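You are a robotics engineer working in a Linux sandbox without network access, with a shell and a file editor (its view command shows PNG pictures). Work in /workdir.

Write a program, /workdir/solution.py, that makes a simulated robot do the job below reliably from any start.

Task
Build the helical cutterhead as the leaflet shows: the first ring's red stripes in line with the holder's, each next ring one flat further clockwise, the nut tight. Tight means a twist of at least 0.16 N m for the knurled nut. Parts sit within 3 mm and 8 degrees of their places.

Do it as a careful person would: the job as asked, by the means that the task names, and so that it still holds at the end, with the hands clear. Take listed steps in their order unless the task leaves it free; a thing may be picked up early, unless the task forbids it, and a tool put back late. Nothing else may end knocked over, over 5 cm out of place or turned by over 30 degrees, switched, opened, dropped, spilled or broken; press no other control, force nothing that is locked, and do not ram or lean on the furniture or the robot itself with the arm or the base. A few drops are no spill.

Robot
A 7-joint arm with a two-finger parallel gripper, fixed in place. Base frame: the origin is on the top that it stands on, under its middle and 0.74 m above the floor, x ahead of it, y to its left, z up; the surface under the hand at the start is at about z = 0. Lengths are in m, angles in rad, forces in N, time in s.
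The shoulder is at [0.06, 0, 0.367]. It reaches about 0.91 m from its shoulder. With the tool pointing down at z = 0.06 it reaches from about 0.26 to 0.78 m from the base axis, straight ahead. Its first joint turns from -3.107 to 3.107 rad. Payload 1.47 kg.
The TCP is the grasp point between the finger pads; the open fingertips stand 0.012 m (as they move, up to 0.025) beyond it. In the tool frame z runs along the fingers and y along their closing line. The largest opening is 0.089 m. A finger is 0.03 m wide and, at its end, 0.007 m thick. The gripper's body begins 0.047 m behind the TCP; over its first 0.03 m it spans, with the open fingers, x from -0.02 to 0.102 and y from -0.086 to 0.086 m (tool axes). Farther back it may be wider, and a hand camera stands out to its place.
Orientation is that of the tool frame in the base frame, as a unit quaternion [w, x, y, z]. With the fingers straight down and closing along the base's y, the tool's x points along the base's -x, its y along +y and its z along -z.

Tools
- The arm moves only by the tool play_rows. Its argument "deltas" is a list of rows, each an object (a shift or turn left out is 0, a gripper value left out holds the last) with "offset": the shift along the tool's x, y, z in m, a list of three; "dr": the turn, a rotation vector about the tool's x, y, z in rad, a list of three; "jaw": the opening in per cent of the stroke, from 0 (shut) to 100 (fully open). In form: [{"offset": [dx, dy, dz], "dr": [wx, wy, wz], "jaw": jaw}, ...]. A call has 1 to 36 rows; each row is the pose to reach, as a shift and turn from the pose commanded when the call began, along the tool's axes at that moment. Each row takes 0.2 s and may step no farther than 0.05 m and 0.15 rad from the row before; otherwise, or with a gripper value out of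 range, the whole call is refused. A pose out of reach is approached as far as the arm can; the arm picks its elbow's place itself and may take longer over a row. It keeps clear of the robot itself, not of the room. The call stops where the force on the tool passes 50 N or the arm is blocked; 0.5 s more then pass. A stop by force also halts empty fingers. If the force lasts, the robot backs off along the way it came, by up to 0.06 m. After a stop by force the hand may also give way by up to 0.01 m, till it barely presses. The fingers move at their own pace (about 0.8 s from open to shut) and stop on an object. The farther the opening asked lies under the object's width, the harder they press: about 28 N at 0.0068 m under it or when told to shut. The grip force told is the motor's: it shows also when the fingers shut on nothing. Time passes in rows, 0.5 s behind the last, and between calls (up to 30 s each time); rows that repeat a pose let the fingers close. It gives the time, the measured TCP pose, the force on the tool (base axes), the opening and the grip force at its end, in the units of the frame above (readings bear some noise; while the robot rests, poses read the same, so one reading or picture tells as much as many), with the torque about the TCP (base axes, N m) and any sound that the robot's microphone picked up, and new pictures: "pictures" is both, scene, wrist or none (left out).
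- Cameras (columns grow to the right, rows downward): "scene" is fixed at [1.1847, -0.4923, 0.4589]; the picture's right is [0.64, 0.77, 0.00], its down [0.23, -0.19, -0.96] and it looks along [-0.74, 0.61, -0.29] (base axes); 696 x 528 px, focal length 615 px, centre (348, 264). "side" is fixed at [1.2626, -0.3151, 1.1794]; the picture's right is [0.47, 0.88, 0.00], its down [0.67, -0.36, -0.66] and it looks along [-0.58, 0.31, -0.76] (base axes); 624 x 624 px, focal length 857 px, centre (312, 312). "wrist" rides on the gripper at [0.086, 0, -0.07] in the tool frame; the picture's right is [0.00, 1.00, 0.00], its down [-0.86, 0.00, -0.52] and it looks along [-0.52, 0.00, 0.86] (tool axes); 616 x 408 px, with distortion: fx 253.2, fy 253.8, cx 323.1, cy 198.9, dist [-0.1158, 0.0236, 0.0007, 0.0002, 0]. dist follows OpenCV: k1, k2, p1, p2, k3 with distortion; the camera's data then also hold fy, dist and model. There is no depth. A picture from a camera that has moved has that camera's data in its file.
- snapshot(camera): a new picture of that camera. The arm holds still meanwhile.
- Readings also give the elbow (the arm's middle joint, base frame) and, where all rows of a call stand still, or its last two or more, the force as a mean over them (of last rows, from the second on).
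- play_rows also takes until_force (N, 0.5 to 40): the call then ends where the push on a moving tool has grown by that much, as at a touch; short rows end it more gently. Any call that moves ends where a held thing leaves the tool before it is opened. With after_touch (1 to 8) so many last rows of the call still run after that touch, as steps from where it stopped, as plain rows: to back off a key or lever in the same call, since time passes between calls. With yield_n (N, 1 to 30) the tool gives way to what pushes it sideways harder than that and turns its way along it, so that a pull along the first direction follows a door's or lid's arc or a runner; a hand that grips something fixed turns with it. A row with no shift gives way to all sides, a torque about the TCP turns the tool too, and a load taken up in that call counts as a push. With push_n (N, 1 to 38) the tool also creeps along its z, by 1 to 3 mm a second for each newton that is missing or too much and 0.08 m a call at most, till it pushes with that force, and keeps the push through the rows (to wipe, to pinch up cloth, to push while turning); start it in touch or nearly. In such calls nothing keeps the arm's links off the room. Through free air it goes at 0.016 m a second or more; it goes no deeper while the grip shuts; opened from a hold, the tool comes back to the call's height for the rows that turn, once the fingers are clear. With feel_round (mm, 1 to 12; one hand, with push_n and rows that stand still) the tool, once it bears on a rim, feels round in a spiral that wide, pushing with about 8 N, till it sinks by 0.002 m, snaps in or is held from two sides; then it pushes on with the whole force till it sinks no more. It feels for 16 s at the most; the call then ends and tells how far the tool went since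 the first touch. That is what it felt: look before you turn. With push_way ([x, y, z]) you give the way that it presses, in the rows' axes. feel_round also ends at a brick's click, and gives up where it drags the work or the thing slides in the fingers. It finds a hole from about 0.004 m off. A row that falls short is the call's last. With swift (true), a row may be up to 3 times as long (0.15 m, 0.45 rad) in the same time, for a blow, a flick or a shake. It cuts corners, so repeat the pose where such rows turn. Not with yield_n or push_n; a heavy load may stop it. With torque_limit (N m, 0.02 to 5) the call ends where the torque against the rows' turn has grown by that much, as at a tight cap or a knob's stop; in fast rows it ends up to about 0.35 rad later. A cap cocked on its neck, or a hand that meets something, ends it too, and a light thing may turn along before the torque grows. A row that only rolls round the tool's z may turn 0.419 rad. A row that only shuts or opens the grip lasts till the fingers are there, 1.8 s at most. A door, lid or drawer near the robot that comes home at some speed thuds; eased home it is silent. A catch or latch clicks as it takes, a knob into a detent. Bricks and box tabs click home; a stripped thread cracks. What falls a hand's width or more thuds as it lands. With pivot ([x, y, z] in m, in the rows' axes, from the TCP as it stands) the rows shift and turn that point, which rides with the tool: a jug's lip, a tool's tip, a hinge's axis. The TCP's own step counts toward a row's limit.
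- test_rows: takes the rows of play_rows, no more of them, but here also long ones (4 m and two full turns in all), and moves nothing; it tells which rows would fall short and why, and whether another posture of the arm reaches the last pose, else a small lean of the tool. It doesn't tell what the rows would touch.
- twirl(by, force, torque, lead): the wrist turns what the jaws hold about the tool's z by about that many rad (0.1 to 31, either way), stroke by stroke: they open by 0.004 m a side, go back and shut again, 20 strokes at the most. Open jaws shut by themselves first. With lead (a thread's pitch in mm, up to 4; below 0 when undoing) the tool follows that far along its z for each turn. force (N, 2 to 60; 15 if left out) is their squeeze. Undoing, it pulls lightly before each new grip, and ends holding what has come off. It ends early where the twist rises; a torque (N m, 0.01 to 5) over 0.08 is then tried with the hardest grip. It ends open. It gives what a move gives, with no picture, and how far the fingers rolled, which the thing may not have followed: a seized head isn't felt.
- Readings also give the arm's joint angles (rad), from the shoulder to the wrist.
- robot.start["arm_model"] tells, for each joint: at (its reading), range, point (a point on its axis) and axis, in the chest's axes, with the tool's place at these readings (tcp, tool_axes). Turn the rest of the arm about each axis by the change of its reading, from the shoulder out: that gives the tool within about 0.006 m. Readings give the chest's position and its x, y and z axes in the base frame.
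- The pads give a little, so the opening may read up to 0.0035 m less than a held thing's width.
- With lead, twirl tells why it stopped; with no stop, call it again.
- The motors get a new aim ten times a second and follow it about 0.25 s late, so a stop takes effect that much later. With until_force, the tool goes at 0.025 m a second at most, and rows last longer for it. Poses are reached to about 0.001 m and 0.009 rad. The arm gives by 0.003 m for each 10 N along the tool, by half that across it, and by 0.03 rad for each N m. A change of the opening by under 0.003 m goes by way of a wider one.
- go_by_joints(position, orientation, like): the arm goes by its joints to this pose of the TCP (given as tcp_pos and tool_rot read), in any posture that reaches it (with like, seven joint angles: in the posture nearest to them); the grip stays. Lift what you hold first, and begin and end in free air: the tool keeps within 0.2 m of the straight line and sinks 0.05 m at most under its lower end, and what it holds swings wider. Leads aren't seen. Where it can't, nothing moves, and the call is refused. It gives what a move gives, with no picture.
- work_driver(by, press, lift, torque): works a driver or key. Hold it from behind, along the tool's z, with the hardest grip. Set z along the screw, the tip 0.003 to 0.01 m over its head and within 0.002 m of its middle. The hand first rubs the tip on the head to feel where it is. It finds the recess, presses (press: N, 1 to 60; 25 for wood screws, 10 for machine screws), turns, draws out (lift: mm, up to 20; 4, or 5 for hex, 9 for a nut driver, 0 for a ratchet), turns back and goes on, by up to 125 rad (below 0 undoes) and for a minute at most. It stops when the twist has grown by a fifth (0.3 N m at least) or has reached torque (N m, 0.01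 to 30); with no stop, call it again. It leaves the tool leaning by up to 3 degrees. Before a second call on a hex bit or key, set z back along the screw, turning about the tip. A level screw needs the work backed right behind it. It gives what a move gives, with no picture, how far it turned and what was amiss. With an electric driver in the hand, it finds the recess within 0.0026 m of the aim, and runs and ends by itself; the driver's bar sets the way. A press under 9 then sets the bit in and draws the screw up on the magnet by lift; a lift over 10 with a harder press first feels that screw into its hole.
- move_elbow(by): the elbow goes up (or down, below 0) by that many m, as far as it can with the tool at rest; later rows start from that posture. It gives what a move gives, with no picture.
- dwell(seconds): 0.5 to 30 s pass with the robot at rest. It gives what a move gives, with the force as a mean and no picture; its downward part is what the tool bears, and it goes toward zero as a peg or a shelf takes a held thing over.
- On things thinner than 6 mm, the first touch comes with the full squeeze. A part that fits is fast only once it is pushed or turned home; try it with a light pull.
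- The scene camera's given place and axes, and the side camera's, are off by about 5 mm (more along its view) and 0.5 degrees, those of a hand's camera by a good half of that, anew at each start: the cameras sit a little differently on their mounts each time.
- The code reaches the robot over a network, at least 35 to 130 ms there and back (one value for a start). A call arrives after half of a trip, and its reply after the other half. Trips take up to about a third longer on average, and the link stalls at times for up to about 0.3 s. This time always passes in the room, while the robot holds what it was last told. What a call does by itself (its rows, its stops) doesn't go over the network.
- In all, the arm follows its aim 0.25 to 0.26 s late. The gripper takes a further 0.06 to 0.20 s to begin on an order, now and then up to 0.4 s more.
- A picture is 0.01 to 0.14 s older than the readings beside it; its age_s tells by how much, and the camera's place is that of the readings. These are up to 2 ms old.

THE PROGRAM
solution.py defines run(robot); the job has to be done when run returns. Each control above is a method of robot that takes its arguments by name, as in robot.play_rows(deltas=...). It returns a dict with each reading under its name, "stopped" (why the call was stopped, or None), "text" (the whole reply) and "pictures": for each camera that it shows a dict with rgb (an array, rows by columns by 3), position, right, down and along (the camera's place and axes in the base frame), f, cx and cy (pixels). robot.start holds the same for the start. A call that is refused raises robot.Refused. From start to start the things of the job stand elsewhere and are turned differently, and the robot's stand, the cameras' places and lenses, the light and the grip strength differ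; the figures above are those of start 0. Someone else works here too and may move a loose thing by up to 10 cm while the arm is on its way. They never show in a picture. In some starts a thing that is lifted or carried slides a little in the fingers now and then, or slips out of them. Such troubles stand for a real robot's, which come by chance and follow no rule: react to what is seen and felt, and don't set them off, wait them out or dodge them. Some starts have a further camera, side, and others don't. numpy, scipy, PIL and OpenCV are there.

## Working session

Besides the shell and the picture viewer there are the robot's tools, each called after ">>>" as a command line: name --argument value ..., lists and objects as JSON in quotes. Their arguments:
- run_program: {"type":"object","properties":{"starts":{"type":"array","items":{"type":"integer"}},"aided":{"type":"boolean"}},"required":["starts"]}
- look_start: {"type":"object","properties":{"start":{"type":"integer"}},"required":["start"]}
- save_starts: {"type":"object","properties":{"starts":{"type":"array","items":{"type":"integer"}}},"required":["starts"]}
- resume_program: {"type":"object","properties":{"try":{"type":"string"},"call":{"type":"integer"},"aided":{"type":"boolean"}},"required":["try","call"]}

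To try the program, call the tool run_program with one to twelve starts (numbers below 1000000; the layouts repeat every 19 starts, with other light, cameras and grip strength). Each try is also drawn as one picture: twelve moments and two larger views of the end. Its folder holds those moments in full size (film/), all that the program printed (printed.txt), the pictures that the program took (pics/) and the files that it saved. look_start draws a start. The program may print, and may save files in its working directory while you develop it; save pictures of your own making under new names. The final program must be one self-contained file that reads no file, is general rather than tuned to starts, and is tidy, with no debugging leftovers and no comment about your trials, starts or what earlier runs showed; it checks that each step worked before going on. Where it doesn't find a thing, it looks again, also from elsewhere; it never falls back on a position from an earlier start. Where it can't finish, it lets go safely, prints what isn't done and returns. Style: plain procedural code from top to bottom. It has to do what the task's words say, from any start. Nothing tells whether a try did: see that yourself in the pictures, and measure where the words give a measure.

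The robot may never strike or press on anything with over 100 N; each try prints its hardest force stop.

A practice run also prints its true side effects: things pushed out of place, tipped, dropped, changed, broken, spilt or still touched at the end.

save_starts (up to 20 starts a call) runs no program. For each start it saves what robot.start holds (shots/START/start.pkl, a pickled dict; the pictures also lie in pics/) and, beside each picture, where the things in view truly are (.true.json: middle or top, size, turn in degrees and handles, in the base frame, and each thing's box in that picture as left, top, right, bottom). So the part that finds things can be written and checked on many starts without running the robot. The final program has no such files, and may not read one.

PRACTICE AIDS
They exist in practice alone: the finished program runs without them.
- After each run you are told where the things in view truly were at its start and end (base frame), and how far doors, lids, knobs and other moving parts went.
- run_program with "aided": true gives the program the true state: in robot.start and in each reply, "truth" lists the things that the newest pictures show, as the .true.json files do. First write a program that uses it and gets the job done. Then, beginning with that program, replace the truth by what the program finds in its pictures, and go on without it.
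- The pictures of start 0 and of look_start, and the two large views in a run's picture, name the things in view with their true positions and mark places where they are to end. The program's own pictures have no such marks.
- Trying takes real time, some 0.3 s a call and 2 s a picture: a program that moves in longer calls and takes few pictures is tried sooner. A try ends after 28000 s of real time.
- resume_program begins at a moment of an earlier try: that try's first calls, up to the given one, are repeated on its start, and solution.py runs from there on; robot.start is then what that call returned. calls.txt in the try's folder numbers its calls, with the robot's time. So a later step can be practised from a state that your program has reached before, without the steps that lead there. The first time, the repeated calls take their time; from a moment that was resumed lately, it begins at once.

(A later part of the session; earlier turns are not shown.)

>>> run_program --starts '[1,2,3,8]' --aided true

```text
start 1: the program ran to its end; ended at 653 s after 434 calls; force stops 0; side effects: none; picture: runs/010_start1/film.png
truly, at the start (base frame, m): cutter ring middle [0.36, 0.257, 0.008], turned 65.0 degrees; cutter ring middle [0.336, 0.172, 0.008], turned 72.0 degrees; cutter ring middle [0.172, 0.235, 0.008], turned 165.0 degrees; cutter ring middle [0.332, 0.348, 0.008], turned 109.0 degrees; cutter ring middle [0.24, 0.341, 0.008], turned 11.0 degrees; cutter ring middle [0.173, 0.454, 0.008], turned -46.0 degrees; cutter ring middle [0.308, 0.436, 0.008], turned -179.0 degrees; end collar middle [0.673, 0.355, 0.005], turned 172.0 degrees; ball bearing middle [0.76, 0.257, 0.005], turned -4.0 degrees; bearing housing middle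 [0.489, 0.226, 0.007], turned -48.0 degrees; drive pulley middle [0.655, 0.442, 0.012], turned 152.0 degrees; knurled nut middle [0.771, 0.377, 0.007], turned 107.0 degrees
truly, at the end (base frame, m): cutter ring middle [0.48, 0.34, 0.038], turned 0.0 degrees; cutter ring middle [0.48, 0.34, 0.083], turned 0.0 degrees; cutter ring middle [0.48, 0.34, 0.128], turned 180.0 degrees; cutter ring middle [0.48, 0.34, 0.053], turned 120.0 degrees; cutter ring middle [0.48, 0.34, 0.098], turned 120.0 degrees; cutter ring middle [0.48, 0.34, 0.113], turned -120.0 degrees; cutter ring middle [0.48, 0.34, 0.068], turned -120.0 degrees; end collar middle [0.48, 0.339, 0.14], turned -179.0 degrees; ball bearing middle [0.48, 0.34, 0.15], turned 13.0 degrees; bearing housing middle [0.481, 0.34, 0.152], turned -39.0 degrees; drive pulley middle [0.48, 0.34, 0.167], turned 0.0 degrees; knurled nut middle [0.632, 0.24, 0.007], turned 101.0 degrees
-0.00 lean 0.00 err [-0.6 -0.4  1.4] tilt 0
[297 454s] press 0.0088 push [-0.7  0.  -0. ] F [-0.5  0.7 -1.2] w 0.0514
[301 458s] press 0.0024 push [-0.9 -0.1  4.4] F [-0.3  0.8  3.7] w 0.0514
[301 458s] down 0.0004 F [-0.3  0.8  3.7] w 0.0514
[305 462s] seat bearing housing [480.3 339.7 146.2] yaw 0 score 0.81 rel 0.00 lean 0.00 err [-0.7 -0.3  1.2] tilt 0
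[307 465s] hover drive pulley [654.9 441.6   0.7] yaw 153 score 0.97 rel 0.00 lean 0.47 err [-0.1 -0.4  0.7] tilt 0 yaw 0.9
[311 471s] pre drive pulley [654.7 441.7   0.7] yaw 152 score 0.96 rel -0.17 lean 0.15 err [-0.3 -0.3  0.7] tilt 0 yaw 0.2
[315 476s] grip drive pulley [655.  440.8   0.7] yaw 153 score 0.85 rel -0.17 lean 0.15 err [-0.  -0.2  0.7] tilt 0 yaw -0.5
[324 491s] hover drive pulley [620.7 249.2   0.7] yaw 150 score 0.99 rel -0.00 lean 0.26 err [-0.3  0.2  0.7] tilt 0 yaw -0.0
[328 497s] pre drive pulley [620.7 249.2   0.7] yaw 150 score 0.98 rel 0.63 lean 0.00 err [-0.3  0.2  0.7] tilt 0 yaw 0.1
[332 502s] grip drive pulley [622.  248.5   0.7] yaw 150 score 0.94 rel 0.63 lean 0.00 err [-0.  -0.5  0.7] tilt 1 yaw 0.3
[337 512s] held drive pulley [481.  338.  209.6] yaw -0 score 0.91 rel -2.26 lean 0.00 err [-0.1 -0.   0.6] tilt 1 yaw -0.4
[342 518s] press 0.0191 push [-1.4  2.   0.8] F [-1.1  2.2 -0.5] w 0.0486
[346 523s] press 0.0020 push [-1.4  1.1  3.6] F [-1.3  0.5  2.7] w 0.0486
[346 523s] down -0.0000 F [-1.3  0.5  2.7] w 0.0486
[350 526s] seat drive pulley [480.3 339.7 155.2] yaw -0 score 0.83 rel -2.25 lean 0.00 err [ 0.3 -0.3  0.2] tilt 0 yaw -0.1
[360 544s] hover knurled nut [771.1 377.    0.7] yaw 0 score 0.99 rel 0.00 lean 0.63 err [ 0.1 -0.   0.2] tilt 0
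[364 551s] pre knurled nut [771.1 376.8   0.7] yaw 0 score 0.99 rel 0.00 lean 0.45 err [ 0.1 -0.2  0.2] tilt 0
[368 556s] grip knurled nut [771.4 376.6   0.7] yaw 0 score 0.96 rel 0.00 lean 0.45 err [-0.6 -0.4  0.2] tilt 0
Trying again: the knurled nut isn't where it was seen.
[377 570s] setback F [1.  0.2 1.2] w 0.0889
Trying again: the knurled nut isn't where it was seen.
[387 584s] setback F [-0.2  1.6  0.7] w 0.0889
Trying again: the knurled nut isn't where it was seen.
[397 597s] setback F [0.2 0.5 0.1] w 0.0889
Trying again: the knurled nut isn't where it was seen.
[419 635s] setback F [ 0.9 -0.2 -0.4] w 0.0889
Trying again: the knurled nut isn't where it was seen.
[429 647s] setback F [0.2 0.5 0. ] w 0.0889
Stopped: the knurled nut couldn't be fitted. Not done: knurled nut.
real 427 s, cpu 18 s, robot 653 s, calls 434

start 2: the program ran to its end; ended at 175 s after 102 calls; force stops 0; side effects: none; picture: runs/010_start2/film.png
truly, at the start (base frame, m): cutter ring middle [0.677, -0.289, 0.008], turned -99.0 degrees; cutter ring middle [0.585, -0.322, 0.008], turned -173.0 degrees; cutter ring middle [0.742, -0.428, 0.008], turned -93.0 degrees; cutter ring middle [0.375, -0.384, 0.008], turned 36.0 degrees; cutter ring middle [0.65, -0.458, 0.008], turned 140.0 degrees; cutter ring middle [0.58, -0.625, 0.008], turned -154.0 degrees; cutter ring middle [0.468, -0.48, 0.008], turned -42.0 degrees; end collar middle [0.299, -0.095, 0.005], turned -156.0 degrees; ball bearing middle [0.533, -0.086, 0.005], turned 139.0 degrees; bearing housing middle [0.362, 0.083, 0.007], turned 133.0 degrees; drive pulley middle [0.302, -0.262, 0.012], turned -52.0 degrees; knurled nut middle [0.209, -0.07, 0.007], turned -175.0 degrees
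truly, at the end (base frame, m): cutter ring middle [0.677, -0.289, 0.008], turned -99.0 degrees; cutter ring middle [0.446, -0.29, 0.053], turned 75.0 degrees; cutter ring middle [0.742, -0.428, 0.008], turned -93.0 degrees; cutter ring middle [0.445, -0.29, 0.038], turned 135.0 degrees; cutter ring middle [0.65, -0.458, 0.008], turned 140.0 degrees; cutter ring middle [0.58, -0.625, 0.008], turned -154.0 degrees; cutter ring middle [0.535, -0.211, 0.008], turned 165.0 degrees; end collar middle [0.299, -0.095, 0.005], turned -156.0 degrees; ball bearing middle [0.533, -0.086, 0.005], turned 139.0 degrees; bearing housing middle [0.362, 0.083, 0.007], turned 133.0 degrees; drive pulley middle [0.302, -0.262, 0.012], turned -52.0 degrees; knurled nut middle [0.209, -0.07, 0.007], turned -175.0 degrees
n 0.00 err [ 0.2  0.4 -0.1] tilt 0 yaw -0.3
[38 76s] grip cutter ring [ 375.2 -383.9    0.4] yaw -144 score 0.96 rel -0.06 lean 0.00 err [ 0.2  0.1 -0.1] tilt 0 yaw -0.5
[42 84s] held cutter ring [ 445.5 -291.2  207.8] yaw -45 score 0.89 rel 1.43 lean 0.00 err [-0.5 -0.2  0.3] tilt 0 yaw -0.1
[45 90s] down 0.0960 F [ 2.4 -0.4 -1.6] w 0.0521
[49 96s] seat cutter ring [ 445.1 -290.1   29.1] yaw 135 score 0.83 rel -0.14 lean 0.00 err [ 0.1 -0.1 -1.4] tilt 0 yaw 0.0
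[51 99s] hover cutter ring [ 584.5 -321.9    0.4] yaw -173 score 1.00 rel 0.00 lean 0.26 err [-0.5  0.1 -0.1] tilt 0 yaw -0.2
[55 105s] pre cutter ring [ 584.9 -321.9    0.4] yaw -173 score 0.98 rel 0.67 lean 0.00 err [-0.1  0.1 -0.1] tilt 0 yaw 0.3
[59 111s] grip cutter ring [ 584.9 -321.8    0.4] yaw -173 score 0.94 rel 0.68 lean 0.00 err [-0.1  0.2 -0.1] tilt 0 yaw 0.1
[64 120s] held cutter ring [ 444.9 -290.9  206.9] yaw 75 score 0.97 rel -1.19 lean 0.00 err [-0.1  0.1  0.4] tilt 0 yaw -0.5
[67 126s] down 0.0811 F [ 0.5 -0.4 -0.2] w 0.0520
[71 129s] seat cutter ring [ 445.1 -290.1   45.5] yaw 75 score 0.84 rel -1.19 lean 0.00 err [-0.9 -0.1 -0. ] tilt 0 yaw -0.2
[73 133s] hover cutter ring [ 468.  -480.2    0.4] yaw 138 score 1.00 rel 0.00 lean 0.26 err [ 0.  -0.2 -0.1] tilt 0 yaw -0.5
[77 139s] pre cutter ring [ 468.2 -479.8    0.4] yaw 137 score 0.99 rel 0.12 lean 0.00 err [ 0.2  0.2 -0.1] tilt 0 yaw -0.5
[81 144s] grip cutter ring [ 468.4 -479.9    0.4] yaw 138 score 0.95 rel 0.12 lean 0.00 err [ 0.4  0.1 -0.1] tilt 0 yaw -0.4
[85 151s] held cutter ring [ 452.6 -288.2  208.1] yaw -165 score 0.72 rel 0.91 lean 0.00 err [5.6 1.7 6.6] tilt 0 yaw 0.3
[90 158s] press 0.0332 push [2.1 1.7 5.3] F [2.  1.5 3.2] w 0.0518
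[94 164s] press 0.0124 push [2.3 3.  7.6] F [3.  2.5 5.7] w 0.0518
[98 168s] press 0.0122 push [2.  0.8 6.2] F [2.6 0.2 4.2] w 0.0518
[99 169s] down 0.0779 F [ 2.3 -1.3 -0.9] w 0.0518
Trying again: the cutter ring doesn't go down the shaft.
[100 170s] setback F [ 0.7 -0.2 -0.6] w 0.0518
   [101 174s] play_rows: stopped in row 9: the held thing left the tool; the commanded pose is now the measured one
   [101] heard: thud [-0.475, 0.244, 0.087, 1.758, -0.026, 1.141, 0.019]
   [101] text: heard: thud
Stopped: stopped in row 9: the held thing left the tool; the commanded pose is now the measured one. Not done: cutter ring, cutter ring, cutter ring, cutter ring, cutter ring, end collar, ball bearing, bearing housing, drive pulley, knurled nut.
real 106 s, cpu 9 s, robot 175 s, calls 102

start 3: the program ran to its end; ended at 508 s after 322 calls; force stops 0; side effects: none; picture: runs/010_start3/film.png
truly, at the start (base frame, m): cutter ring middle [0.084, -0.351, 0.008], turned 3.0 degrees; cutter ring middle [0.103, -0.171, 0.008], turned 1.0 degrees; cutter ring middle [0.189, -0.003, 0.008], turned 28.0 degrees; cutter ring middle [0.193, -0.192, 0.008], turned -169.0 degrees; cutter ring middle [0.169, -0.093, 0.008], turned -63.0 degrees; cutter ring middle [0.376, -0.041, 0.008], turned 103.0 degrees; cutter ring middle [0.315, -0.209, 0.008], turned 143.0 degrees; end collar middle [0.239, -0.601, 0.005], turned 78.0 degrees; ball bearing middle [0.107, -0.485, 0.005], turned -1.0 degrees; bearing housing middle [0.321, -0.475, 0.007], turned 30.0 degrees; drive pulley middle [0.162, -0.311, 0.012], turned -24.0 degrees; knurled nut middle [0.197, -0.701, 0.007], turned 146.0 degrees
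truly, at the end (base frame, m): cutter ring middle [0.24, -0.33, 0.068], turned -29.0 degrees; cutter ring middle [0.24, -0.33, 0.098], turned 30.0 degrees; cutter ring middle [0.24, -0.33, 0.128], turned -90.0 degrees; cutter ring middle [0.24, -0.33, 0.053], turned 30.0 degrees; cutter ring middle [0.24, -0.33, 0.113], turned 150.0 degrees; cutter ring middle [0.24, -0.33, 0.083], turned 90.0 degrees; cutter ring middle [0.24, -0.33, 0.038], turned 90.0 degrees; end collar middle [0.24, -0.33, 0.14], turned 87.0 degrees; ball bearing middle [0.24, -0.33, 0.15], turned 17.0 degrees; bearing housing middle [0.24, -0.33, 0.152], turned 29.0 degrees; drive pulley middle [0.162, -0.311, 0.012], turned -24.0 degrees; knurled nut middle [0.197, -0.701, 0.007], turned 146.0 degrees; leaflet middle [0.508, -0.353, 0.133], turned -92.0 degrees
238.7 -600.7    0.2] yaw 0 score 0.90 rel 0.00 lean 0.26 err [-0.3  0.3  0.2] tilt 0
[243 399s] pre end collar [ 239.  -601.     0.2] yaw 0 score 0.93 rel 0.06 lean 0.00 err [-0.   0.   0.2] tilt 0
[247 405s] grip end collar [ 238.5 -600.9    0.2] yaw 0 score 0.90 rel 0.06 lean 0.00 err [-0.5  0.1  0.2] tilt 0
[251 411s] held end collar [ 239.8 -328.   207.2] yaw 9 score 0.85 rel -0.00 lean 0.00 err [-0.2 -0.   0.2] tilt 0
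[256 419s] press 0.0018 push [-0.3  1.6  6.5] F [0.4 0.9 4.8] w 0.0440
[256 419s] down -0.0002 F [0.4 0.9 4.8] w 0.0440
[260 423s] seat end collar [ 239.7 -330.2  134.2] yaw -90 score 0.66 rel 0.00 lean 0.00 err [-0.3 -0.2 -0.8] tilt 0
[262 426s] hover ball bearing [ 106.6 -484.8    0.2] yaw 0 score 0.99 rel 0.00 lean 0.26 err [-0.4  0.2  0.2] tilt 0
[266 431s] pre ball bearing [ 106.4 -485.     0.2] yaw 0 score 0.99 rel 0.08 lean 0.00 err [-0.6 -0.   0.2] tilt 0
[270 436s] grip ball bearing [ 106.6 -485.3    0.2] yaw 0 score 0.96 rel 0.08 lean 0.00 err [-0.4 -0.3  0.2] tilt 0
[274 443s] held ball bearing [ 238.4 -328.7  208.8] yaw 19 score 0.94 rel -0.00 lean 0.00 err [-0.7  0.3 -0.2] tilt 0
[279 450s] press 0.0020 push [-0.4  3.2  6.6] F [-0.9  2.7  7.1] w 0.0349
[283 454s] press 0.0019 push [-1.5 -1.3  2.6] F [-2.  -1.2  1.3] w 0.0349
[283 454s] down -0.0001 F [-2.  -1.2  1.3] w 0.0349
[287 458s] seat ball bearing [ 239.7 -330.2  145. ] yaw -90 score 0.86 rel 0.00 lean 0.00 err [-0.3 -0.2 -0. ] tilt 0
[289 460s] hover bearing housing [ 320.1 -475.     0.2] yaw 0 score 0.88 rel 0.00 lean 0.26 err [-0.9  0.   0.2] tilt 0
[293 465s] pre bearing housing [ 320.2 -474.5    0.2] yaw 0 score 0.91 rel 0.02 lean 0.00 err [-0.8  0.5  0.2] tilt 0
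[297 471s] grip bearing housing [ 319.1 -474.7    0.2] yaw 0 score 0.88 rel 0.02 lean 0.00 err [-0.9  0.3  0.2] tilt 0
[301 477s] held bearing housing [ 239.3 -330.6  207.8] yaw -1 score 0.82 rel -0.00 lean 0.00 err [-0.7  0.4 -0.2] tilt 0
[306 484s] press 0.0083 push [ 0.4  0.7 -0.4] F [ 0.5  1.4 -0.6] w 0.0515
[308 486s] down 0.0005 F [-0.1  1.6  2.8] w 0.0515
[312 490s] seat bearing housing [ 239.7 -330.2  146. ] yaw -90 score 0.79 rel 0.00 lean 0.00 err [-0.3 -0.2  1. ] tilt 0
[315 493s] hover drive pulley [ 162.  -311.1    0.2] yaw -24 score 0.99 rel 0.00 lean 0.26 err [-0.  -0.1  0.2] tilt 0 yaw 0.1
Trying again: a pose was out of reach.
[318 500s] setback F [-0.5  0.5  0.5] w 0.0609
Stopped: a pose was out of reach. Not done: drive pulley, knurled nut.
real 347 s, cpu 13 s, robot 508 s, calls 322

start 8: the program ran to its end; ended at 659 s after 319 calls; force stops 0; side effects: none; picture: runs/010_start8/film.png
truly, at the start (base frame, m): cutter ring middle [0.261, 0.352, 0.008], turned -77.0 degrees; cutter ring middle [0.163, 0.421, 0.008], turned 72.0 degrees; cutter ring middle [0.252, 0.484, 0.008], turned 38.0 degrees; cutter ring middle [0.361, 0.265, 0.008], turned 67.0 degrees; cutter ring middle [0.37, 0.432, 0.008], turned -72.0 degrees; cutter ring middle [0.479, 0.541, 0.008], turned -13.0 degrees; cutter ring middle [0.45, 0.36, 0.008], turned 83.0 degrees; end collar middle [0.19, 0.184, 0.005], turned -155.0 degrees; ball bearing middle [0.459, 0.282, 0.005], turned 167.0 degrees; bearing housing middle [0.447, 0.027, 0.007], turned 47.0 degrees; drive pulley middle [0.42, -0.149, 0.012], turned -129.0 degrees; knurled nut middle [0.275, 0.035, 0.007], turned -91.0 degrees; leaflet middle [0.607, 0.255, 0.133], turned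 -90.0 degrees
truly, at the end (base frame, m): cutter ring middle [0.34, 0.17, 0.053], turned -150.0 degrees; cutter ring middle [0.34, 0.17, 0.098], turned 30.0 degrees; cutter ring middle [0.34, 0.17, 0.113], turned -30.0 degrees; cutter ring middle [0.34, 0.17, 0.038], turned 90.0 degrees; cutter ring middle [0.34, 0.17, 0.083], turned -90.0 degrees; cutter ring middle [0.34, 0.17, 0.128], turned -90.0 degrees; cutter ring middle [0.34, 0.17, 0.068], turned -30.0 degrees; end collar middle [0.34, 0.17, 0.14], turned -163.0 degrees; ball bearing middle [0.34, 0.17, 0.15], turned 49.0 degrees; bearing housing middle [0.34, 0.17, 0.152], turned 108.0 degrees; drive pulley middle [0.34, 0.17, 0.167], turned -104.0 degrees; knurled nut middle [0.34, 0.17, 0.186], turned -53.0 degrees; leaflet middle [0.607, 0.255, 0.133], turned -90.0 degrees
 err [-0.5  0.2  0.2] tilt 0
[245 408s] pre bearing housing [446.7  27.8   0.2] yaw 0 score 0.89 rel -0.59 lean 0.00 err [-0.3  0.8  0.2] tilt 0
[249 414s] grip bearing housing [446.4  28.1   0.2] yaw 0 score 0.86 rel -0.60 lean 0.00 err [-0.6  0.1  0.2] tilt 0
[253 421s] held bearing housing [338.7 170.1 208.5] yaw 61 score 0.80 rel 0.00 lean 0.00 err [-1.3  0.1  0.5] tilt 0
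[258 428s] press 0.0022 push [-4.8 -2.6  8.2] F [-4.9 -2.4  8. ] w 0.0515
[262 432s] press 0.0022 push [-1.8 -1.3  6.4] F [-2.5 -0.9  5.7] w 0.0515
[262 432s] down 0.0002 F [-2.5 -0.9  5.7] w 0.0515
[266 437s] seat bearing housing [339.9 170.1 145.3] yaw -90 score 0.75 rel 0.00 lean 0.00 err [-1.1  0.1  0.3] tilt 0
[268 441s] hover drive pulley [ 419.6 -148.8    0.2] yaw -129 score 0.97 rel 0.00 lean 0.26 err [-0.4  0.2  0.2] tilt 0 yaw 0.4
[272 446s] pre drive pulley [ 419.9 -148.9    0.2] yaw -129 score 0.97 rel 0.07 lean 0.00 err [-0.1  0.1  0.2] tilt 0 yaw -0.3
[276 452s] grip drive pulley [ 420.2 -148.3    0.2] yaw -129 score 0.95 rel 0.07 lean 0.00 err [0.2 0.7 0.2] tilt 1 yaw 0.3
[280 459s] held drive pulley [339.8 169.9 206.2] yaw -90 score 0.90 rel -0.19 lean 0.00 err [-0.2  0.8  0.2] tilt 1 yaw 0.6
[285 466s] press 0.0021 push [-2.9 -1.2  6.3] F [-2.4 -1.4  5.3] w 0.0494
[287 468s] down 0.0002 F [-0.8 -0.6  3.1] w 0.0494
[291 472s] seat drive pulley [339.9 170.1 155.9] yaw -91 score 0.77 rel -0.19 lean 0.00 err [-0.1  0.1  0.9] tilt 0 yaw -0.9
[293 475s] hover knurled nut [274.6  34.9   0.2] yaw 0 score 1.00 rel 0.00 lean 0.00 err [-0.4 -0.1 -0.3] tilt 0
[297 481s] pre knurled nut [274.9  35.    0.2] yaw 0 score 0.96 rel 0.01 lean 0.00 err [-0.1  0.  -0.3] tilt 0
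[301 486s] grip knurled nut [274.2  35.4   0.2] yaw 0 score 0.89 rel 0.01 lean 0.00 err [-0.8  0.4 -0.3] tilt 0
[305 494s] held knurled nut [339.8 169.  207.6] yaw 21 score 0.99 rel 0.00 lean 0.00 err [-1.2 -0.   0.1] tilt 0
[310 500s] press 0.0013 push [-2.5  1.7  3.6] F [-1.9  1.4  2.6] w 0.0299
[312 502s] down -0.0007 F [-0.7 -0.5  3.1] w 0.0299
[313 568s] twirl strokes: 7 F [-0.1  0.   1.2] w 0.0453
[314 629s] twirl strokes: 6 F [ 0.  -0.4  0. ] w 0.0453
   [315 656s] twirl: the twist at the wrist rose to the torque asked for
[315 656s] twirl stopped: the twist at the wrist rose to the torque asked for F [-0.2 -0.5  0.1] w 0.0449
[318 658s] seat knurled nut [339.9 170.1 179.5] yaw -90 score 0.90 rel -1.98 lean 0.00 err [-0.1  0.1 -0. ] tilt 0
The cutterhead is built.
real 452 s, cpu 12 s, robot 659 s, calls 319
```

```bash
cd /workdir; for s in 1 3 8; do echo == $s; grep -v -E "hover|pre |grip " runs/010_start$s/printed.txt | cut -c1-190; done
```

```text
== 1
[28 56s] bench holder [480.3 339.7   0.7] 0.0 eye [-2.5 -3.   4.2] cal 51 0.18 leaflet [ 19.6 163.3  -0.1] [0.21, 0.91] 12
[42 84s] held cutter ring [479.2 341.1 211.2] yaw 180 score 0.85 rel -0.68 lean 0.00 err [0.2 0.2 0.7] tilt 0 yaw -0.1
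[47 92s] press -0.0003 push [ 0.  -0.1 -0. ] F [ 0.6 -0.7 -0.8] w 0.0523
[47 92s] down 0.0963 F [ 0.6 -0.7 -0.8] w 0.0523
[51 95s] seat cutter ring [480.3 339.7  29.7] yaw 0 score 0.82 rel -0.68 lean 0.00 err [ 0.3 -0.3 -0.8] tilt 0 yaw 0.0
[65 117s] held cutter ring [481.4 338.  209.9] yaw 120 score 0.93 rel 1.41 lean 0.00 err [ 0.4 -0.1  0.4] tilt 0 yaw -0.5
[68 122s] down 0.0805 F [-1.7 -2.2 -0.3] w 0.0520
[72 126s] seat cutter ring [480.3 339.7  45.7] yaw -60 score 0.85 rel 1.41 lean 0.00 err [ 0.3 -0.3  0.2] tilt 0 yaw -0.1
[86 148s] held cutter ring [478.6 340.  209.4] yaw -120 score 0.95 rel 0.36 lean 0.00 err [-0.3 -0.   0.9] tilt 0 yaw -0.2
[89 153s] down 0.0668 F [ 0.2  1.2 -2. ] w 0.0519
[93 157s] seat cutter ring [480.3 339.7  61.7] yaw -120 score 0.82 rel 0.37 lean 0.00 err [ 0.3 -0.3  1.2] tilt 0 yaw -0.1
[108 181s] held cutter ring [478.  340.1 207.1] yaw -180 score 0.87 rel -0.68 lean 0.00 err [-0.1  0.1  0.6] tilt 0 yaw 0.4
[113 189s] press 0.0001 push [-2.1  1.4  0.8] F [-2.2  1.3 -0.3] w 0.0519
[113 189s] down 0.0512 F [-2.2  1.3 -0.3] w 0.0519
[117 193s] seat cutter ring [480.3 339.7  76.2] yaw 180 score 0.81 rel -0.68 lean 0.00 err [ 0.3 -0.3  0.7] tilt 0 yaw -0.2
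Trying again: the fingers didn't close on the cutter ring.
[127 207s] setback F [ 0.9 -0.1 -0.1] w 0.0000
[146 236s] held cutter ring [479.3 340.3 208.5] yaw -60 score 0.93 rel 1.41 lean 0.00 err [0.3 0.4 1. ] tilt 0 yaw 0.2
[149 241s] down 0.0348 F [ 2.   1.4 -1.9] w 0.0518
[153 245s] seat cutter ring [480.3 339.7  91.1] yaw 120 score 0.84 rel 1.41 lean 0.00 err [ 0.3 -0.3  0.6] tilt 0 yaw -0.1
[167 267s] held cutter ring [481.  339.8 211.4] yaw 60 score 0.85 rel -1.21 lean 0.00 err [-0.1  0.8  0.9] tilt 0 yaw -0.1
[170 273s] down 0.0228 F [-0.3  2.3 -1. ] w 0.0522
[174 279s] seat cutter ring [480.3 339.7 105.7] yaw 60 score 0.86 rel 0.37 lean 0.00 err [ 0.3 -0.3  0.2] tilt 0 yaw 0.4
[206 326s] held cutter ring [478.7 338.3 208.1] yaw -180 score 0.96 rel 0.89 lean 0.00 err [0.7 0.3 0.6] tilt 0 yaw 0.2
[211 334s] press 0.0011 push [0.  2.9 0.9] F [ 0.1  3.6 -0.3] w 0.0518
[213 336s] down 0.0048 F [-1.8  0.9 -1.5] w 0.0518
[217 342s] seat cutter ring [480.3 339.7 120.9] yaw 0 score 0.88 rel -0.68 lean 0.00 err [ 0.3 -0.3  0.4] tilt 0 yaw 0.4
[231 363s] held end collar [480.3 339.3 210.1] yaw 9 score 0.87 rel -0.00 lean 0.00 err [ 0.3 -0.7  0.1] tilt 0
[236 371s] press 0.0020 push [-0.2 -0.6  3.4] F [-1.5 -0.2  3.5] w 0.0436
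[236 371s] down 0.0000 F [-1.5 -0.2  3.5] w 0.0436
[240 374s] seat end collar [480.3 339.7 136.4] yaw 0 score 0.66 rel 0.00 lean 0.00 err [0.3 0.7 1.4] tilt 0
[271 420s] held ball bearing [483.  339.1 207.6] yaw 19 score 0.93 rel -0.00 lean 0.00 err [-0.  -0.9  0.6] tilt 0
[274 424s] down -0.0002 F [-1.  -0.3  2.1] w 0.0345
[278 428s] seat ball bearing [480.3 339.7 145.1] yaw 0 score 0.86 rel 0.00 lean 0.00 err [ 0.3 -0.3  0.1] tilt 0
[292 447s] held bearing housing [480.4 341.6 206.4] yaw 9 score 0.81 rel -0.00 lean 0.00 err [-0.6 -0.4  1.4] tilt 0
[297 454s] press 0.0088 push [-0.7  0.  -0. ] F [-0.5  0.7 -1.2] w 0.0514
[301 458s] press 0.0024 push [-0.9 -0.1  4.4] F [-0.3  0.8  3.7] w 0.0514
[301 458s] down 0.0004 F [-0.3  0.8  3.7] w 0.0514
[305 462s] seat bearing housing [480.3 339.7 146.2] yaw 0 score 0.81 rel 0.00 lean 0.00 err [-0.7 -0.3  1.2] tilt 0
[337 512s] held drive pulley [481.  338.  209.6] yaw -0 score 0.91 rel -2.26 lean 0.00 err [-0.1 -0.   0.6] tilt 1 yaw -0.4
[342 518s] press 0.0191 push [-1.4  2.   0.8] F [-1.1  2.2 -0.5] w 0.0486
[346 523s] press 0.0020 push [-1.4  1.1  3.6] F [-1.3  0.5  2.7] w 0.0486
[346 523s] down -0.0000 F [-1.3  0.5  2.7] w 0.0486
[350 526s] seat drive pulley [480.3 339.7 155.2] yaw -0 score 0.83 rel -2.25 lean 0.00 err [ 0.3 -0.3  0.2] tilt 0 yaw -0.1
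Trying again: the knurled nut isn't where it was seen.
[377 570s] setback F [1.  0.2 1.2] w 0.0889
Trying again: the knurled nut isn't where it was seen.
[387 584s] setback F [-0.2  1.6  0.7] w 0.0889
Trying again: the knurled nut isn't where it was seen.
[397 597s] setback F [0.2 0.5 0.1] w 0.0889
Trying again: the knurled nut isn't where it was seen.
[419 635s] setback F [ 0.9 -0.2 -0.4] w 0.0889
Trying again: the knurled nut isn't where it was seen.
[429 647s] setback F [0.2 0.5 0. ] w 0.0889
Stopped: the knurled nut couldn't be fitted. Not done: knurled nut.
real 427 s, cpu 18 s, robot 653 s, calls 434
== 3
A view of the holder is left out: a pose was out of reach.
A view of the holder is left out: a pose was out of reach.
[26 54s] bench holder [ 239.7 -330.2    0.2] 270.1 eye [-1.8  1.3  1.9] cal 41 0.12 leaflet [ 19.9 170.4   0.6] [0.27, 0.92] 12
[41 82s] held cutter ring [ 236.2 -329.6  208.2] yaw 90 score 0.98 rel 1.07 lean 0.00 err [ 0.2  0.4 -0.3] tilt 0 yaw 0.2
[46 91s] press 0.0018 push [0.1 0.3 0.2] F [ 0.   0.5 -1.2] w 0.0519
[48 92s] down 0.0946 F [ 0.  -0.4 -2.2] w 0.0519
[52 99s] seat cutter ring [ 239.7 -330.2   30.6] yaw -90 score 0.79 rel -0.50 lean 0.00 err [-0.3 -0.2  0.1] tilt 0 yaw 0.2
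[67 126s] held cutter ring [ 238.2 -330.6  207. ] yaw 30 score 0.88 rel -1.55 lean 0.00 err [0.2 0.4 0.5] tilt 0 yaw 0.1
[70 131s] down 0.0811 F [-0.7  0.9 -1.4] w 0.0518
[74 135s] seat cutter ring [ 239.7 -330.2   45.2] yaw -150 score 0.81 rel -1.54 lean 0.00 err [-0.3 -0.2 -0.3] tilt 0 yaw -0.2
[88 156s] held cutter ring [ 238.6 -330.8  208.3] yaw 150 score 0.88 rel -1.02 lean 0.00 err [-0.4  0.2 -0.2] tilt 0 yaw 0.1
[93 164s] press 0.0013 push [3.5 0.1 0.9] F [ 3.8  0.3 -1.6] w 0.0519
[95 166s] down 0.0645 F [-0.7 -2.1 -0.8] w 0.0519
[99 173s] seat cutter ring [ 239.7 -330.2   59.6] yaw 150 score 0.84 rel 0.55 lean 0.00 err [-0.3 -0.2 -0.9] tilt 0 yaw -0.7
[114 197s] held cutter ring [ 240.4 -330.9  207.5] yaw 90 score 0.97 rel 1.07 lean 0.00 err [-0.6  0.1  0. ] tilt 0 yaw -0.0
[117 202s] down 0.0500 F [ 0.2 -0.2 -1.5] w 0.0521
[121 209s] seat cutter ring [ 239.7 -330.2   75.6] yaw 90 score 0.85 rel -0.50 lean 0.00 err [-0.3 -0.2  0.1] tilt 0 yaw 0.1
[152 254s] held cutter ring [ 242.5 -329.7  205.7] yaw -150 score 0.97 rel 0.02 lean 0.00 err [-0.5  0.3  0.2] tilt 0 yaw -0.1
[155 259s] down 0.0361 F [ 2.1 -0.4 -1.7] w 0.0521
[159 266s] seat cutter ring [ 239.7 -330.2   90.6] yaw 30 score 0.82 rel -1.54 lean 0.00 err [-0.3 -0.2  0.1] tilt 0 yaw 0.1
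[191 317s] held cutter ring [ 240.7 -330.9  208.2] yaw -30 score 0.88 rel -1.02 lean 0.00 err [-0.3  0.1  0.7] tilt 0 yaw 0.2
[194 323s] down 0.0194 F [ 0.3 -1.  -1.2] w 0.0521
[198 329s] seat cutter ring [ 239.7 -330.2  105.2] yaw -31 score 0.85 rel 0.55 lean 0.00 err [-0.3 -0.2 -0.3] tilt 0 yaw -0.6
[230 381s] held cutter ring [ 236.7 -328.3  208.8] yaw 90 score 0.89 rel -0.50 lean 0.00 err [-0.3 -0.2  0.3] tilt 0 yaw 0.3
[233 386s] down 0.0050 F [ 1.9 -1.6 -1.3] w 0.0521
[237 391s] seat cutter ring [ 239.7 -330.2  119.9] yaw -91 score 0.87 rel -0.50 lean 0.00 err [-0.3 -0.2 -0.6] tilt 0 yaw -1.0
[251 411s] held end collar [ 239.8 -328.   207.2] yaw 9 score 0.85 rel -0.00 lean 0.00 err [-0.2 -0.   0.2] tilt 0
[256 419s] press 0.0018 push [-0.3  1.6  6.5] F [0.4 0.9 4.8] w 0.0440
[256 419s] down -0.0002 F [0.4 0.9 4.8] w 0.0440
[260 423s] seat end collar [ 239.7 -330.2  134.2] yaw -90 score 0.66 rel 0.00 lean 0.00 err [-0.3 -0.2 -0.8] tilt 0
[274 443s] held ball bearing [ 238.4 -328.7  208.8] yaw 19 score 0.94 rel -0.00 lean 0.00 err [-0.7  0.3 -0.2] tilt 0
[279 450s] press 0.0020 push [-0.4  3.2  6.6] F [-0.9  2.7  7.1] w 0.0349
[283 454s] press 0.0019 push [-1.5 -1.3  2.6] F [-2.  -1.2  1.3] w 0.0349
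[283 454s] down -0.0001 F [-2.  -1.2  1.3] w 0.0349
[287 458s] seat ball bearing [ 239.7 -330.2  145. ] yaw -90 score 0.86 rel 0.00 lean 0.00 err [-0.3 -0.2 -0. ] tilt 0
[301 477s] held bearing housing [ 239.3 -330.6  207.8] yaw -1 score 0.82 rel -0.00 lean 0.00 err [-0.7  0.4 -0.2] tilt 0
[306 484s] press 0.0083 push [ 0.4  0.7 -0.4] F [ 0.5  1.4 -0.6] w 0.0515
[308 486s] down 0.0005 F [-0.1  1.6  2.8] w 0.0515
[312 490s] seat bearing housing [ 239.7 -330.2  146. ] yaw -90 score 0.79 rel 0.00 lean 0.00 err [-0.3 -0.2  1. ] tilt 0
Trying again: a pose was out of reach.
[318 500s] setback F [-0.5  0.5  0.5] w 0.0609
Stopped: a pose was out of reach. Not done: drive pulley, knurled nut.
real 347 s, cpu 13 s, robot 508 s, calls 322
== 8
[28 59s] bench holder [339.9 170.1   0.2] 270.0 eye [-2.8  2.   1.4] cal 51 0.16 leaflet [-84.2 170.8  -0.4] [0.29, 0.91] 12
[42 85s] held cutter ring [339.5 170.4 207.4] yaw -90 score 0.94 rel 1.02 lean 0.00 err [-0.5 -0.6 -0.1] tilt 0 yaw -0.1
[45 91s] down 0.0949 F [ 0.3  0.  -1.4] w 0.0518
[49 95s] seat cutter ring [339.9 170.1  30.1] yaw -90 score 0.82 rel 1.02 lean 0.00 err [-0.1  0.1 -0.4] tilt 0 yaw -0.4
[63 118s] held cutter ring [340.2 170.7 208.3] yaw 30 score 0.97 rel -0.02 lean 0.00 err [ 0.2 -0.2  0.8] tilt 0 yaw 0.1
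[66 124s] down 0.0810 F [-0.1  0.1 -1.8] w 0.0520
[70 128s] seat cutter ring [339.9 170.1  45. ] yaw -150 score 0.83 rel -0.02 lean 0.00 err [-0.1  0.1 -0.5] tilt 0 yaw -0.3
[85 155s] held cutter ring [340.  171.3 208.5] yaw 150 score 0.96 rel 0.50 lean 0.00 err [-0.   0.3  0. ] tilt 0 yaw 0.2
[88 161s] down 0.0646 F [ 0.2 -0.3 -0.8] w 0.0520
[92 167s] seat cutter ring [339.9 170.1  59.9] yaw 150 score 0.80 rel -1.07 lean 0.00 err [-0.1  0.1 -0.6] tilt 0 yaw -0.3
[106 190s] held cutter ring [338.6 169.9 207.4] yaw 90 score 0.98 rel -0.55 lean 0.00 err [-0.4  0.8 -0.1] tilt 0 yaw -0.0
[109 196s] down 0.0502 F [ 0.3  0.8 -1.7] w 0.0517
[113 203s] seat cutter ring [339.9 170.1  75.1] yaw 91 score 0.85 rel 1.02 lean 0.00 err [-0.1  0.1 -0.4] tilt 0 yaw 0.6
[127 225s] held cutter ring [338.9 171.2 207.4] yaw -150 score 0.98 rel -0.02 lean 0.00 err [-0.1  0.2 -0.1] tilt 0 yaw 0.2
[130 231s] down 0.0345 F [ 0.8  0.3 -1. ] w 0.0521
[134 235s] seat cutter ring [339.9 170.1  90.6] yaw 30 score 0.83 rel -0.02 lean 0.00 err [-0.1  0.1  0.1] tilt 0 yaw 0.0
[148 258s] held cutter ring [340.9 169.  207.5] yaw 150 score 0.93 rel -1.07 lean 0.00 err [-0.1  0.   0. ] tilt 0 yaw -0.2
[151 264s] down 0.0208 F [ 0.2  0.7 -2. ] w 0.0519
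[155 268s] seat cutter ring [339.9 170.1 105.4] yaw -30 score 0.83 rel -1.07 lean 0.00 err [-0.1  0.1 -0.1] tilt 0 yaw 0.0
[169 292s] held cutter ring [339.  169.6 207.3] yaw 90 score 0.97 rel -0.54 lean 0.00 err [0.1 0.6 0.8] tilt 0 yaw 0.0
[172 297s] down 0.0055 F [ 0.9 -0.9 -1.6] w 0.0519
[176 304s] seat cutter ring [339.9 170.1 119.6] yaw -90 score 0.88 rel 1.02 lean 0.00 err [-0.1  0.1 -0.9] tilt 0 yaw 0.5
[208 352s] held end collar [338.6 169.6 206.7] yaw -39 score 0.87 rel 0.00 lean 0.00 err [-0.4  0.6 -0.3] tilt 0
[211 358s] down -0.0004 F [-1.2 -0.7  3.9] w 0.0440
[215 362s] seat end collar [339.9 170.1 134.3] yaw -90 score 0.70 rel 0.00 lean 0.00 err [-0.1  0.1 -0.7] tilt 0
[230 388s] held ball bearing [338.9 169.8 207.4] yaw -119 score 0.98 rel 0.00 lean 0.00 err [-0.1  0.9  0.4] tilt 0
[235 395s] press 0.0019 push [ 0.1 -0.5  5.1] F [ 0.4 -0.7  5.5] w 0.0348
[235 395s] down -0.0001 F [ 0.4 -0.7  5.5] w 0.0348
[239 399s] seat ball bearing [339.9 170.1 144.7] yaw -90 score 0.87 rel 0.00 lean 0.00 err [-0.1  0.1 -0.3] tilt 0
[253 421s] held bearing housing [338.7 170.1 208.5] yaw 61 score 0.80 rel 0.00 lean 0.00 err [-1.3  0.1  0.5] tilt 0
[258 428s] press 0.0022 push [-4.8 -2.6  8.2] F [-4.9 -2.4  8. ] w 0.0515
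[262 432s] press 0.0022 push [-1.8 -1.3  6.4] F [-2.5 -0.9  5.7] w 0.0515
[262 432s] down 0.0002 F [-2.5 -0.9  5.7] w 0.0515
[266 437s] seat bearing housing [339.9 170.1 145.3] yaw -90 score 0.75 rel 0.00 lean 0.00 err [-1.1  0.1  0.3] tilt 0
[280 459s] held drive pulley [339.8 169.9 206.2] yaw -90 score 0.90 rel -0.19 lean 0.00 err [-0.2  0.8  0.2] tilt 1 yaw 0.6
[285 466s] press 0.0021 push [-2.9 -1.2  6.3] F [-2.4 -1.4  5.3] w 0.0494
[287 468s] down 0.0002 F [-0.8 -0.6  3.1] w 0.0494
[291 472s] seat drive pulley [339.9 170.1 155.9] yaw -91 score 0.77 rel -0.19 lean 0.00 err [-0.1  0.1  0.9] tilt 0 yaw -0.9
[305 494s] held knurled nut [339.8 169.  207.6] yaw 21 score 0.99 rel 0.00 lean 0.00 err [-1.2 -0.   0.1] tilt 0
[310 500s] press 0.0013 push [-2.5  1.7  3.6] F [-1.9  1.4  2.6] w 0.0299
[312 502s] down -0.0007 F [-0.7 -0.5  3.1] w 0.0299
[313 568s] twirl strokes: 7 F [-0.1  0.   1.2] w 0.0453
[314 629s] twirl strokes: 6 F [ 0.  -0.4  0. ] w 0.0453
   [315 656s] twirl: the twist at the wrist rose to the torque asked for
[315 656s] twirl stopped: the twist at the wrist rose to the torque asked for F [-0.2 -0.5  0.1] w 0.0449
[318 658s] seat knurled nut [339.9 170.1 179.5] yaw -90 score 0.90 rel -1.98 lean 0.00 err [-0.1  0.1 -0. ] tilt 0
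The cutterhead is built.
real 452 s, cpu 12 s, robot 659 s, calls 319
```

View /workdir/runs/010_start8/film.png

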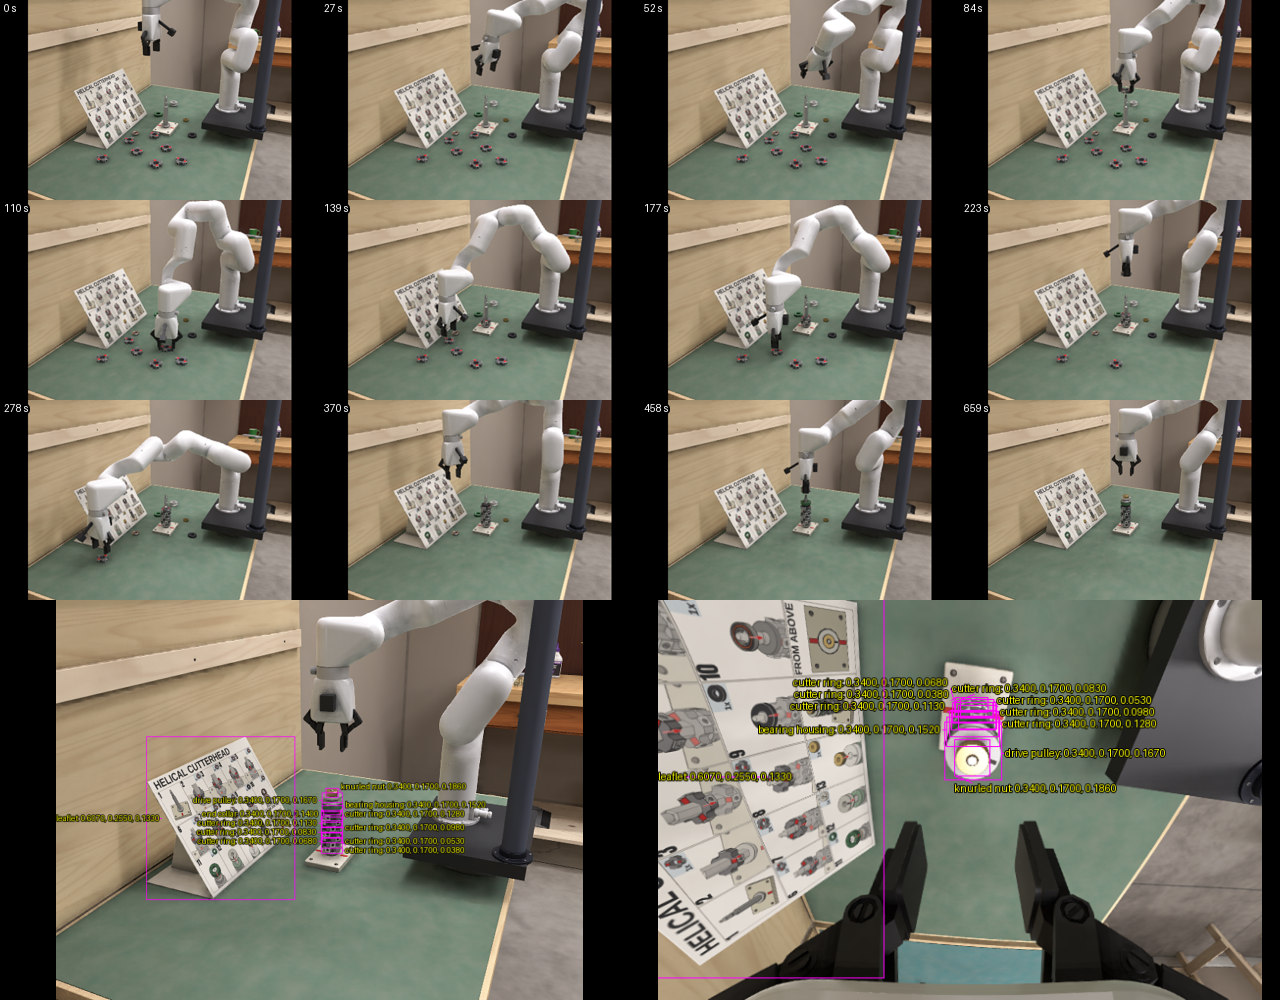

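```bash
cd /workdir; sed -n 305,320p runs/010_start8/calls.txt; cat > solution.py <<'E'
import numpy as np
np.set_printoptions(precision=4, suppress=True, linewidth=200)
def show(robot, tag, r):
    s = robot.snapshot(camera="wrist")
    T = {t['name']: t for t in s['truth']}
    print(tag, 'tcp', np.array(r['tcp_pos']), 'F', r['force'], 'T', r['torque'], 'w', r['grip_width'], r['stopped'], '|', r['text'].split('\n')[-2:])
    for n in ('drive pulley', 'knurled nut', 'bearing housing'):
        if n in T: print('     ', n, T[n]['centre'], T[n]['yaw'], T[n]['tilt'])
def run(robot):
    show(robot, 'start', robot.start)
    print(robot.start['text'])
    for k in range(14):
        r = robot.twirl(by=1.5, force=15, torque=0.25, lead=1.5)
        show(robot, k, r)
        if k == 0: print(r['text'])
        if r['stopped'] and 'twist' in r['stopped']: break
E
```

```text
305 494.3 s play_rows
306 495.1 s play_rows
307 496.1 s play_rows
308 497.7 s play_rows
309 498.7 s play_rows
310 499.8 s play_rows
311 500.6 s play_rows
312 501.5 s play_rows
313 568.1 s twirl
314 629.2 s twirl
315 655.6 s twirl
316 656.5 s play_rows
317 657.3 s play_rows
318 658.1 s play_rows
319 659.4 s play_rows
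```

>>> resume_program --try "010_start8" --call 314 --aided true

```text
start 8: the program ran to its end; ended at 672 s after 5 calls; force stops 0; side effects: none; picture: runs/011_start8/film.png
truly, at the start (base frame, m): cutter ring middle [0.261, 0.352, 0.008], turned -77.0 degrees; cutter ring middle [0.163, 0.421, 0.008], turned 72.0 degrees; cutter ring middle [0.252, 0.484, 0.008], turned 38.0 degrees; cutter ring middle [0.361, 0.265, 0.008], turned 67.0 degrees; cutter ring middle [0.37, 0.432, 0.008], turned -72.0 degrees; cutter ring middle [0.479, 0.541, 0.008], turned -13.0 degrees; cutter ring middle [0.45, 0.36, 0.008], turned 83.0 degrees; end collar middle [0.19, 0.184, 0.005], turned -155.0 degrees; ball bearing middle [0.459, 0.282, 0.005], turned 167.0 degrees; bearing housing middle [0.447, 0.027, 0.007], turned 47.0 degrees; drive pulley middle [0.42, -0.149, 0.012], turned -129.0 degrees; knurled nut middle [0.275, 0.035, 0.007], turned -91.0 degrees; leaflet middle [0.607, 0.255, 0.133], turned -90.0 degrees
truly, at the end (base frame, m): cutter ring middle [0.34, 0.17, 0.053], turned -150.0 degrees; cutter ring middle [0.34, 0.17, 0.098], turned 30.0 degrees; cutter ring middle [0.34, 0.17, 0.113], turned -30.0 degrees; cutter ring middle [0.34, 0.17, 0.038], turned 90.0 degrees; cutter ring middle [0.34, 0.17, 0.083], turned -90.0 degrees; cutter ring middle [0.34, 0.17, 0.128], turned -90.0 degrees; cutter ring middle [0.34, 0.17, 0.068], turned -30.0 degrees; end collar middle [0.34, 0.17, 0.14], turned -163.0 degrees; ball bearing middle [0.34, 0.17, 0.15], turned 49.0 degrees; bearing housing middle [0.34, 0.17, 0.152], turned 108.0 degrees; drive pulley middle [0.34, 0.17, 0.167], turned -90.0 degrees; knurled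 nut middle [0.34, 0.17, 0.186], turned -61.0 degrees; leaflet middle [0.607, 0.255, 0.133], turned -90.0 degrees
start tcp [0.3397 0.1697 0.2045] F [0.5, 0.5, 0.3] T [0.01, -0.03, 0.01] w 0.0453 None | ['fingers rolled: 15.708', 'strokes: 6']
      drive pulley [0.34, 0.17, 0.167] -90.0 0
      knurled nut [0.34, 0.17, 0.187] 100.0 0
      bearing housing [0.34, 0.17, 0.152] 108.0 0
time_s: 629.2
tcp_pos: [0.3397, 0.1697, 0.2045]
tool_rot: [0.0, -0.182, 0.983, 0.001]
force: [0.5, 0.5, 0.3]
mean force: [-0.1, 0.16, 0.02]
torque: [0.01, -0.03, 0.01]
grip_width: 0.0453
grasp_force: 0.0
joint angles: [-0.185, -0.367, 0.763, 2.704, 0.377, 0.745, 3.035]
elbow: [-0.0029, 0.0485, 0.6561]
chest position: [-0.0001, -0.0001, 0.367]
chest axes: [[1.0, 0.0, 0.0], [0.0, 1.0, 0.0], [0.0, 0.0, 1.0]]
fingers rolled: 15.708
strokes: 6
0 tcp [0.34   0.1697 0.2044] F [0.1, 0.9, 0.4] T [0.03, 0.03, 0.01] w 0.0457 None | ['fingers rolled: 1.501', 'strokes: 2']
      drive pulley [0.34, 0.17, 0.167] -90.0 0
      knurled nut [0.34, 0.17, 0.186] 15.0 0
      bearing housing [0.34, 0.17, 0.152] 108.0 0
time_s: 650.1
tcp_pos: [0.34, 0.1697, 0.2044]
tool_rot: [-0.001, -0.46, 0.888, 0.001]
force: [0.1, 0.9, 0.4]
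mean force: [0.15, 0.11, 0.01]
torque: [0.03, 0.03, 0.01]
grip_width: 0.0457
grasp_force: 0.0
joint angles: [-0.086, -0.335, 0.658, 2.705, 0.311, 0.733, 2.492]
elbow: [0.0049, 0.0377, 0.6536]
chest position: [-0.0001, -0.0001, 0.367]
chest axes: [[1.0, 0.0, 0.0], [0.0, 1.0, 0.0], [0.0, 0.0, 1.0]]
fingers rolled: 1.501
strokes: 2
1 tcp [0.3401 0.17   0.2042] F [0.6, -0.6, 0.7] T [0.04, -0.02, -0.01] w 0.0449 the twist at the wrist rose to the torque asked for | ['strokes: 3', 'stopped: the twist at the wrist rose to the torque asked for']
      drive pulley [0.34, 0.17, 0.167] -90.0 0
      knurled nut [0.34, 0.17, 0.186] -61.0 0
      bearing housing [0.34, 0.17, 0.152] 108.0 0
```

```bash
cd /workdir; cat > solution.py <<'E'
import numpy as np
np.set_printoptions(precision=4, suppress=True, linewidth=200)
def show(robot, tag, r):
    s = robot.snapshot(camera="wrist")
    T = {t['name']: t for t in s['truth']}
    print(tag, 'tcp', np.array(r['tcp_pos']), 'T', r['torque'], 'w', r['grip_width'], r['grasp_force'], r['stopped'], r.get('heard'), [(T[n]['yaw'], T[n]['centre'][2]) for n in ('drive pulley', 'knurled nut') if n in T])
def run(robot):
    robot.play_rows(deltas=[{"offset": [0, 0, -0.004]}])
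    r = robot.twirl(by=12, force=15, torque=0.25, lead=1.5)
    show(robot, 'twirl', r); print(r['text'].split('\n')[-3:])
    r = robot.play_rows(deltas=[{"jaw": 0}]); show(robot, 'shut', r)
    for k in range(16):
        r = robot.play_rows(deltas=[{"dr": [0, 0, 0.01 if k < 8 else 0.04]}] * 3)
        show(robot, k, r)
    print(r['text'])
E
```

```text
(no output)
```

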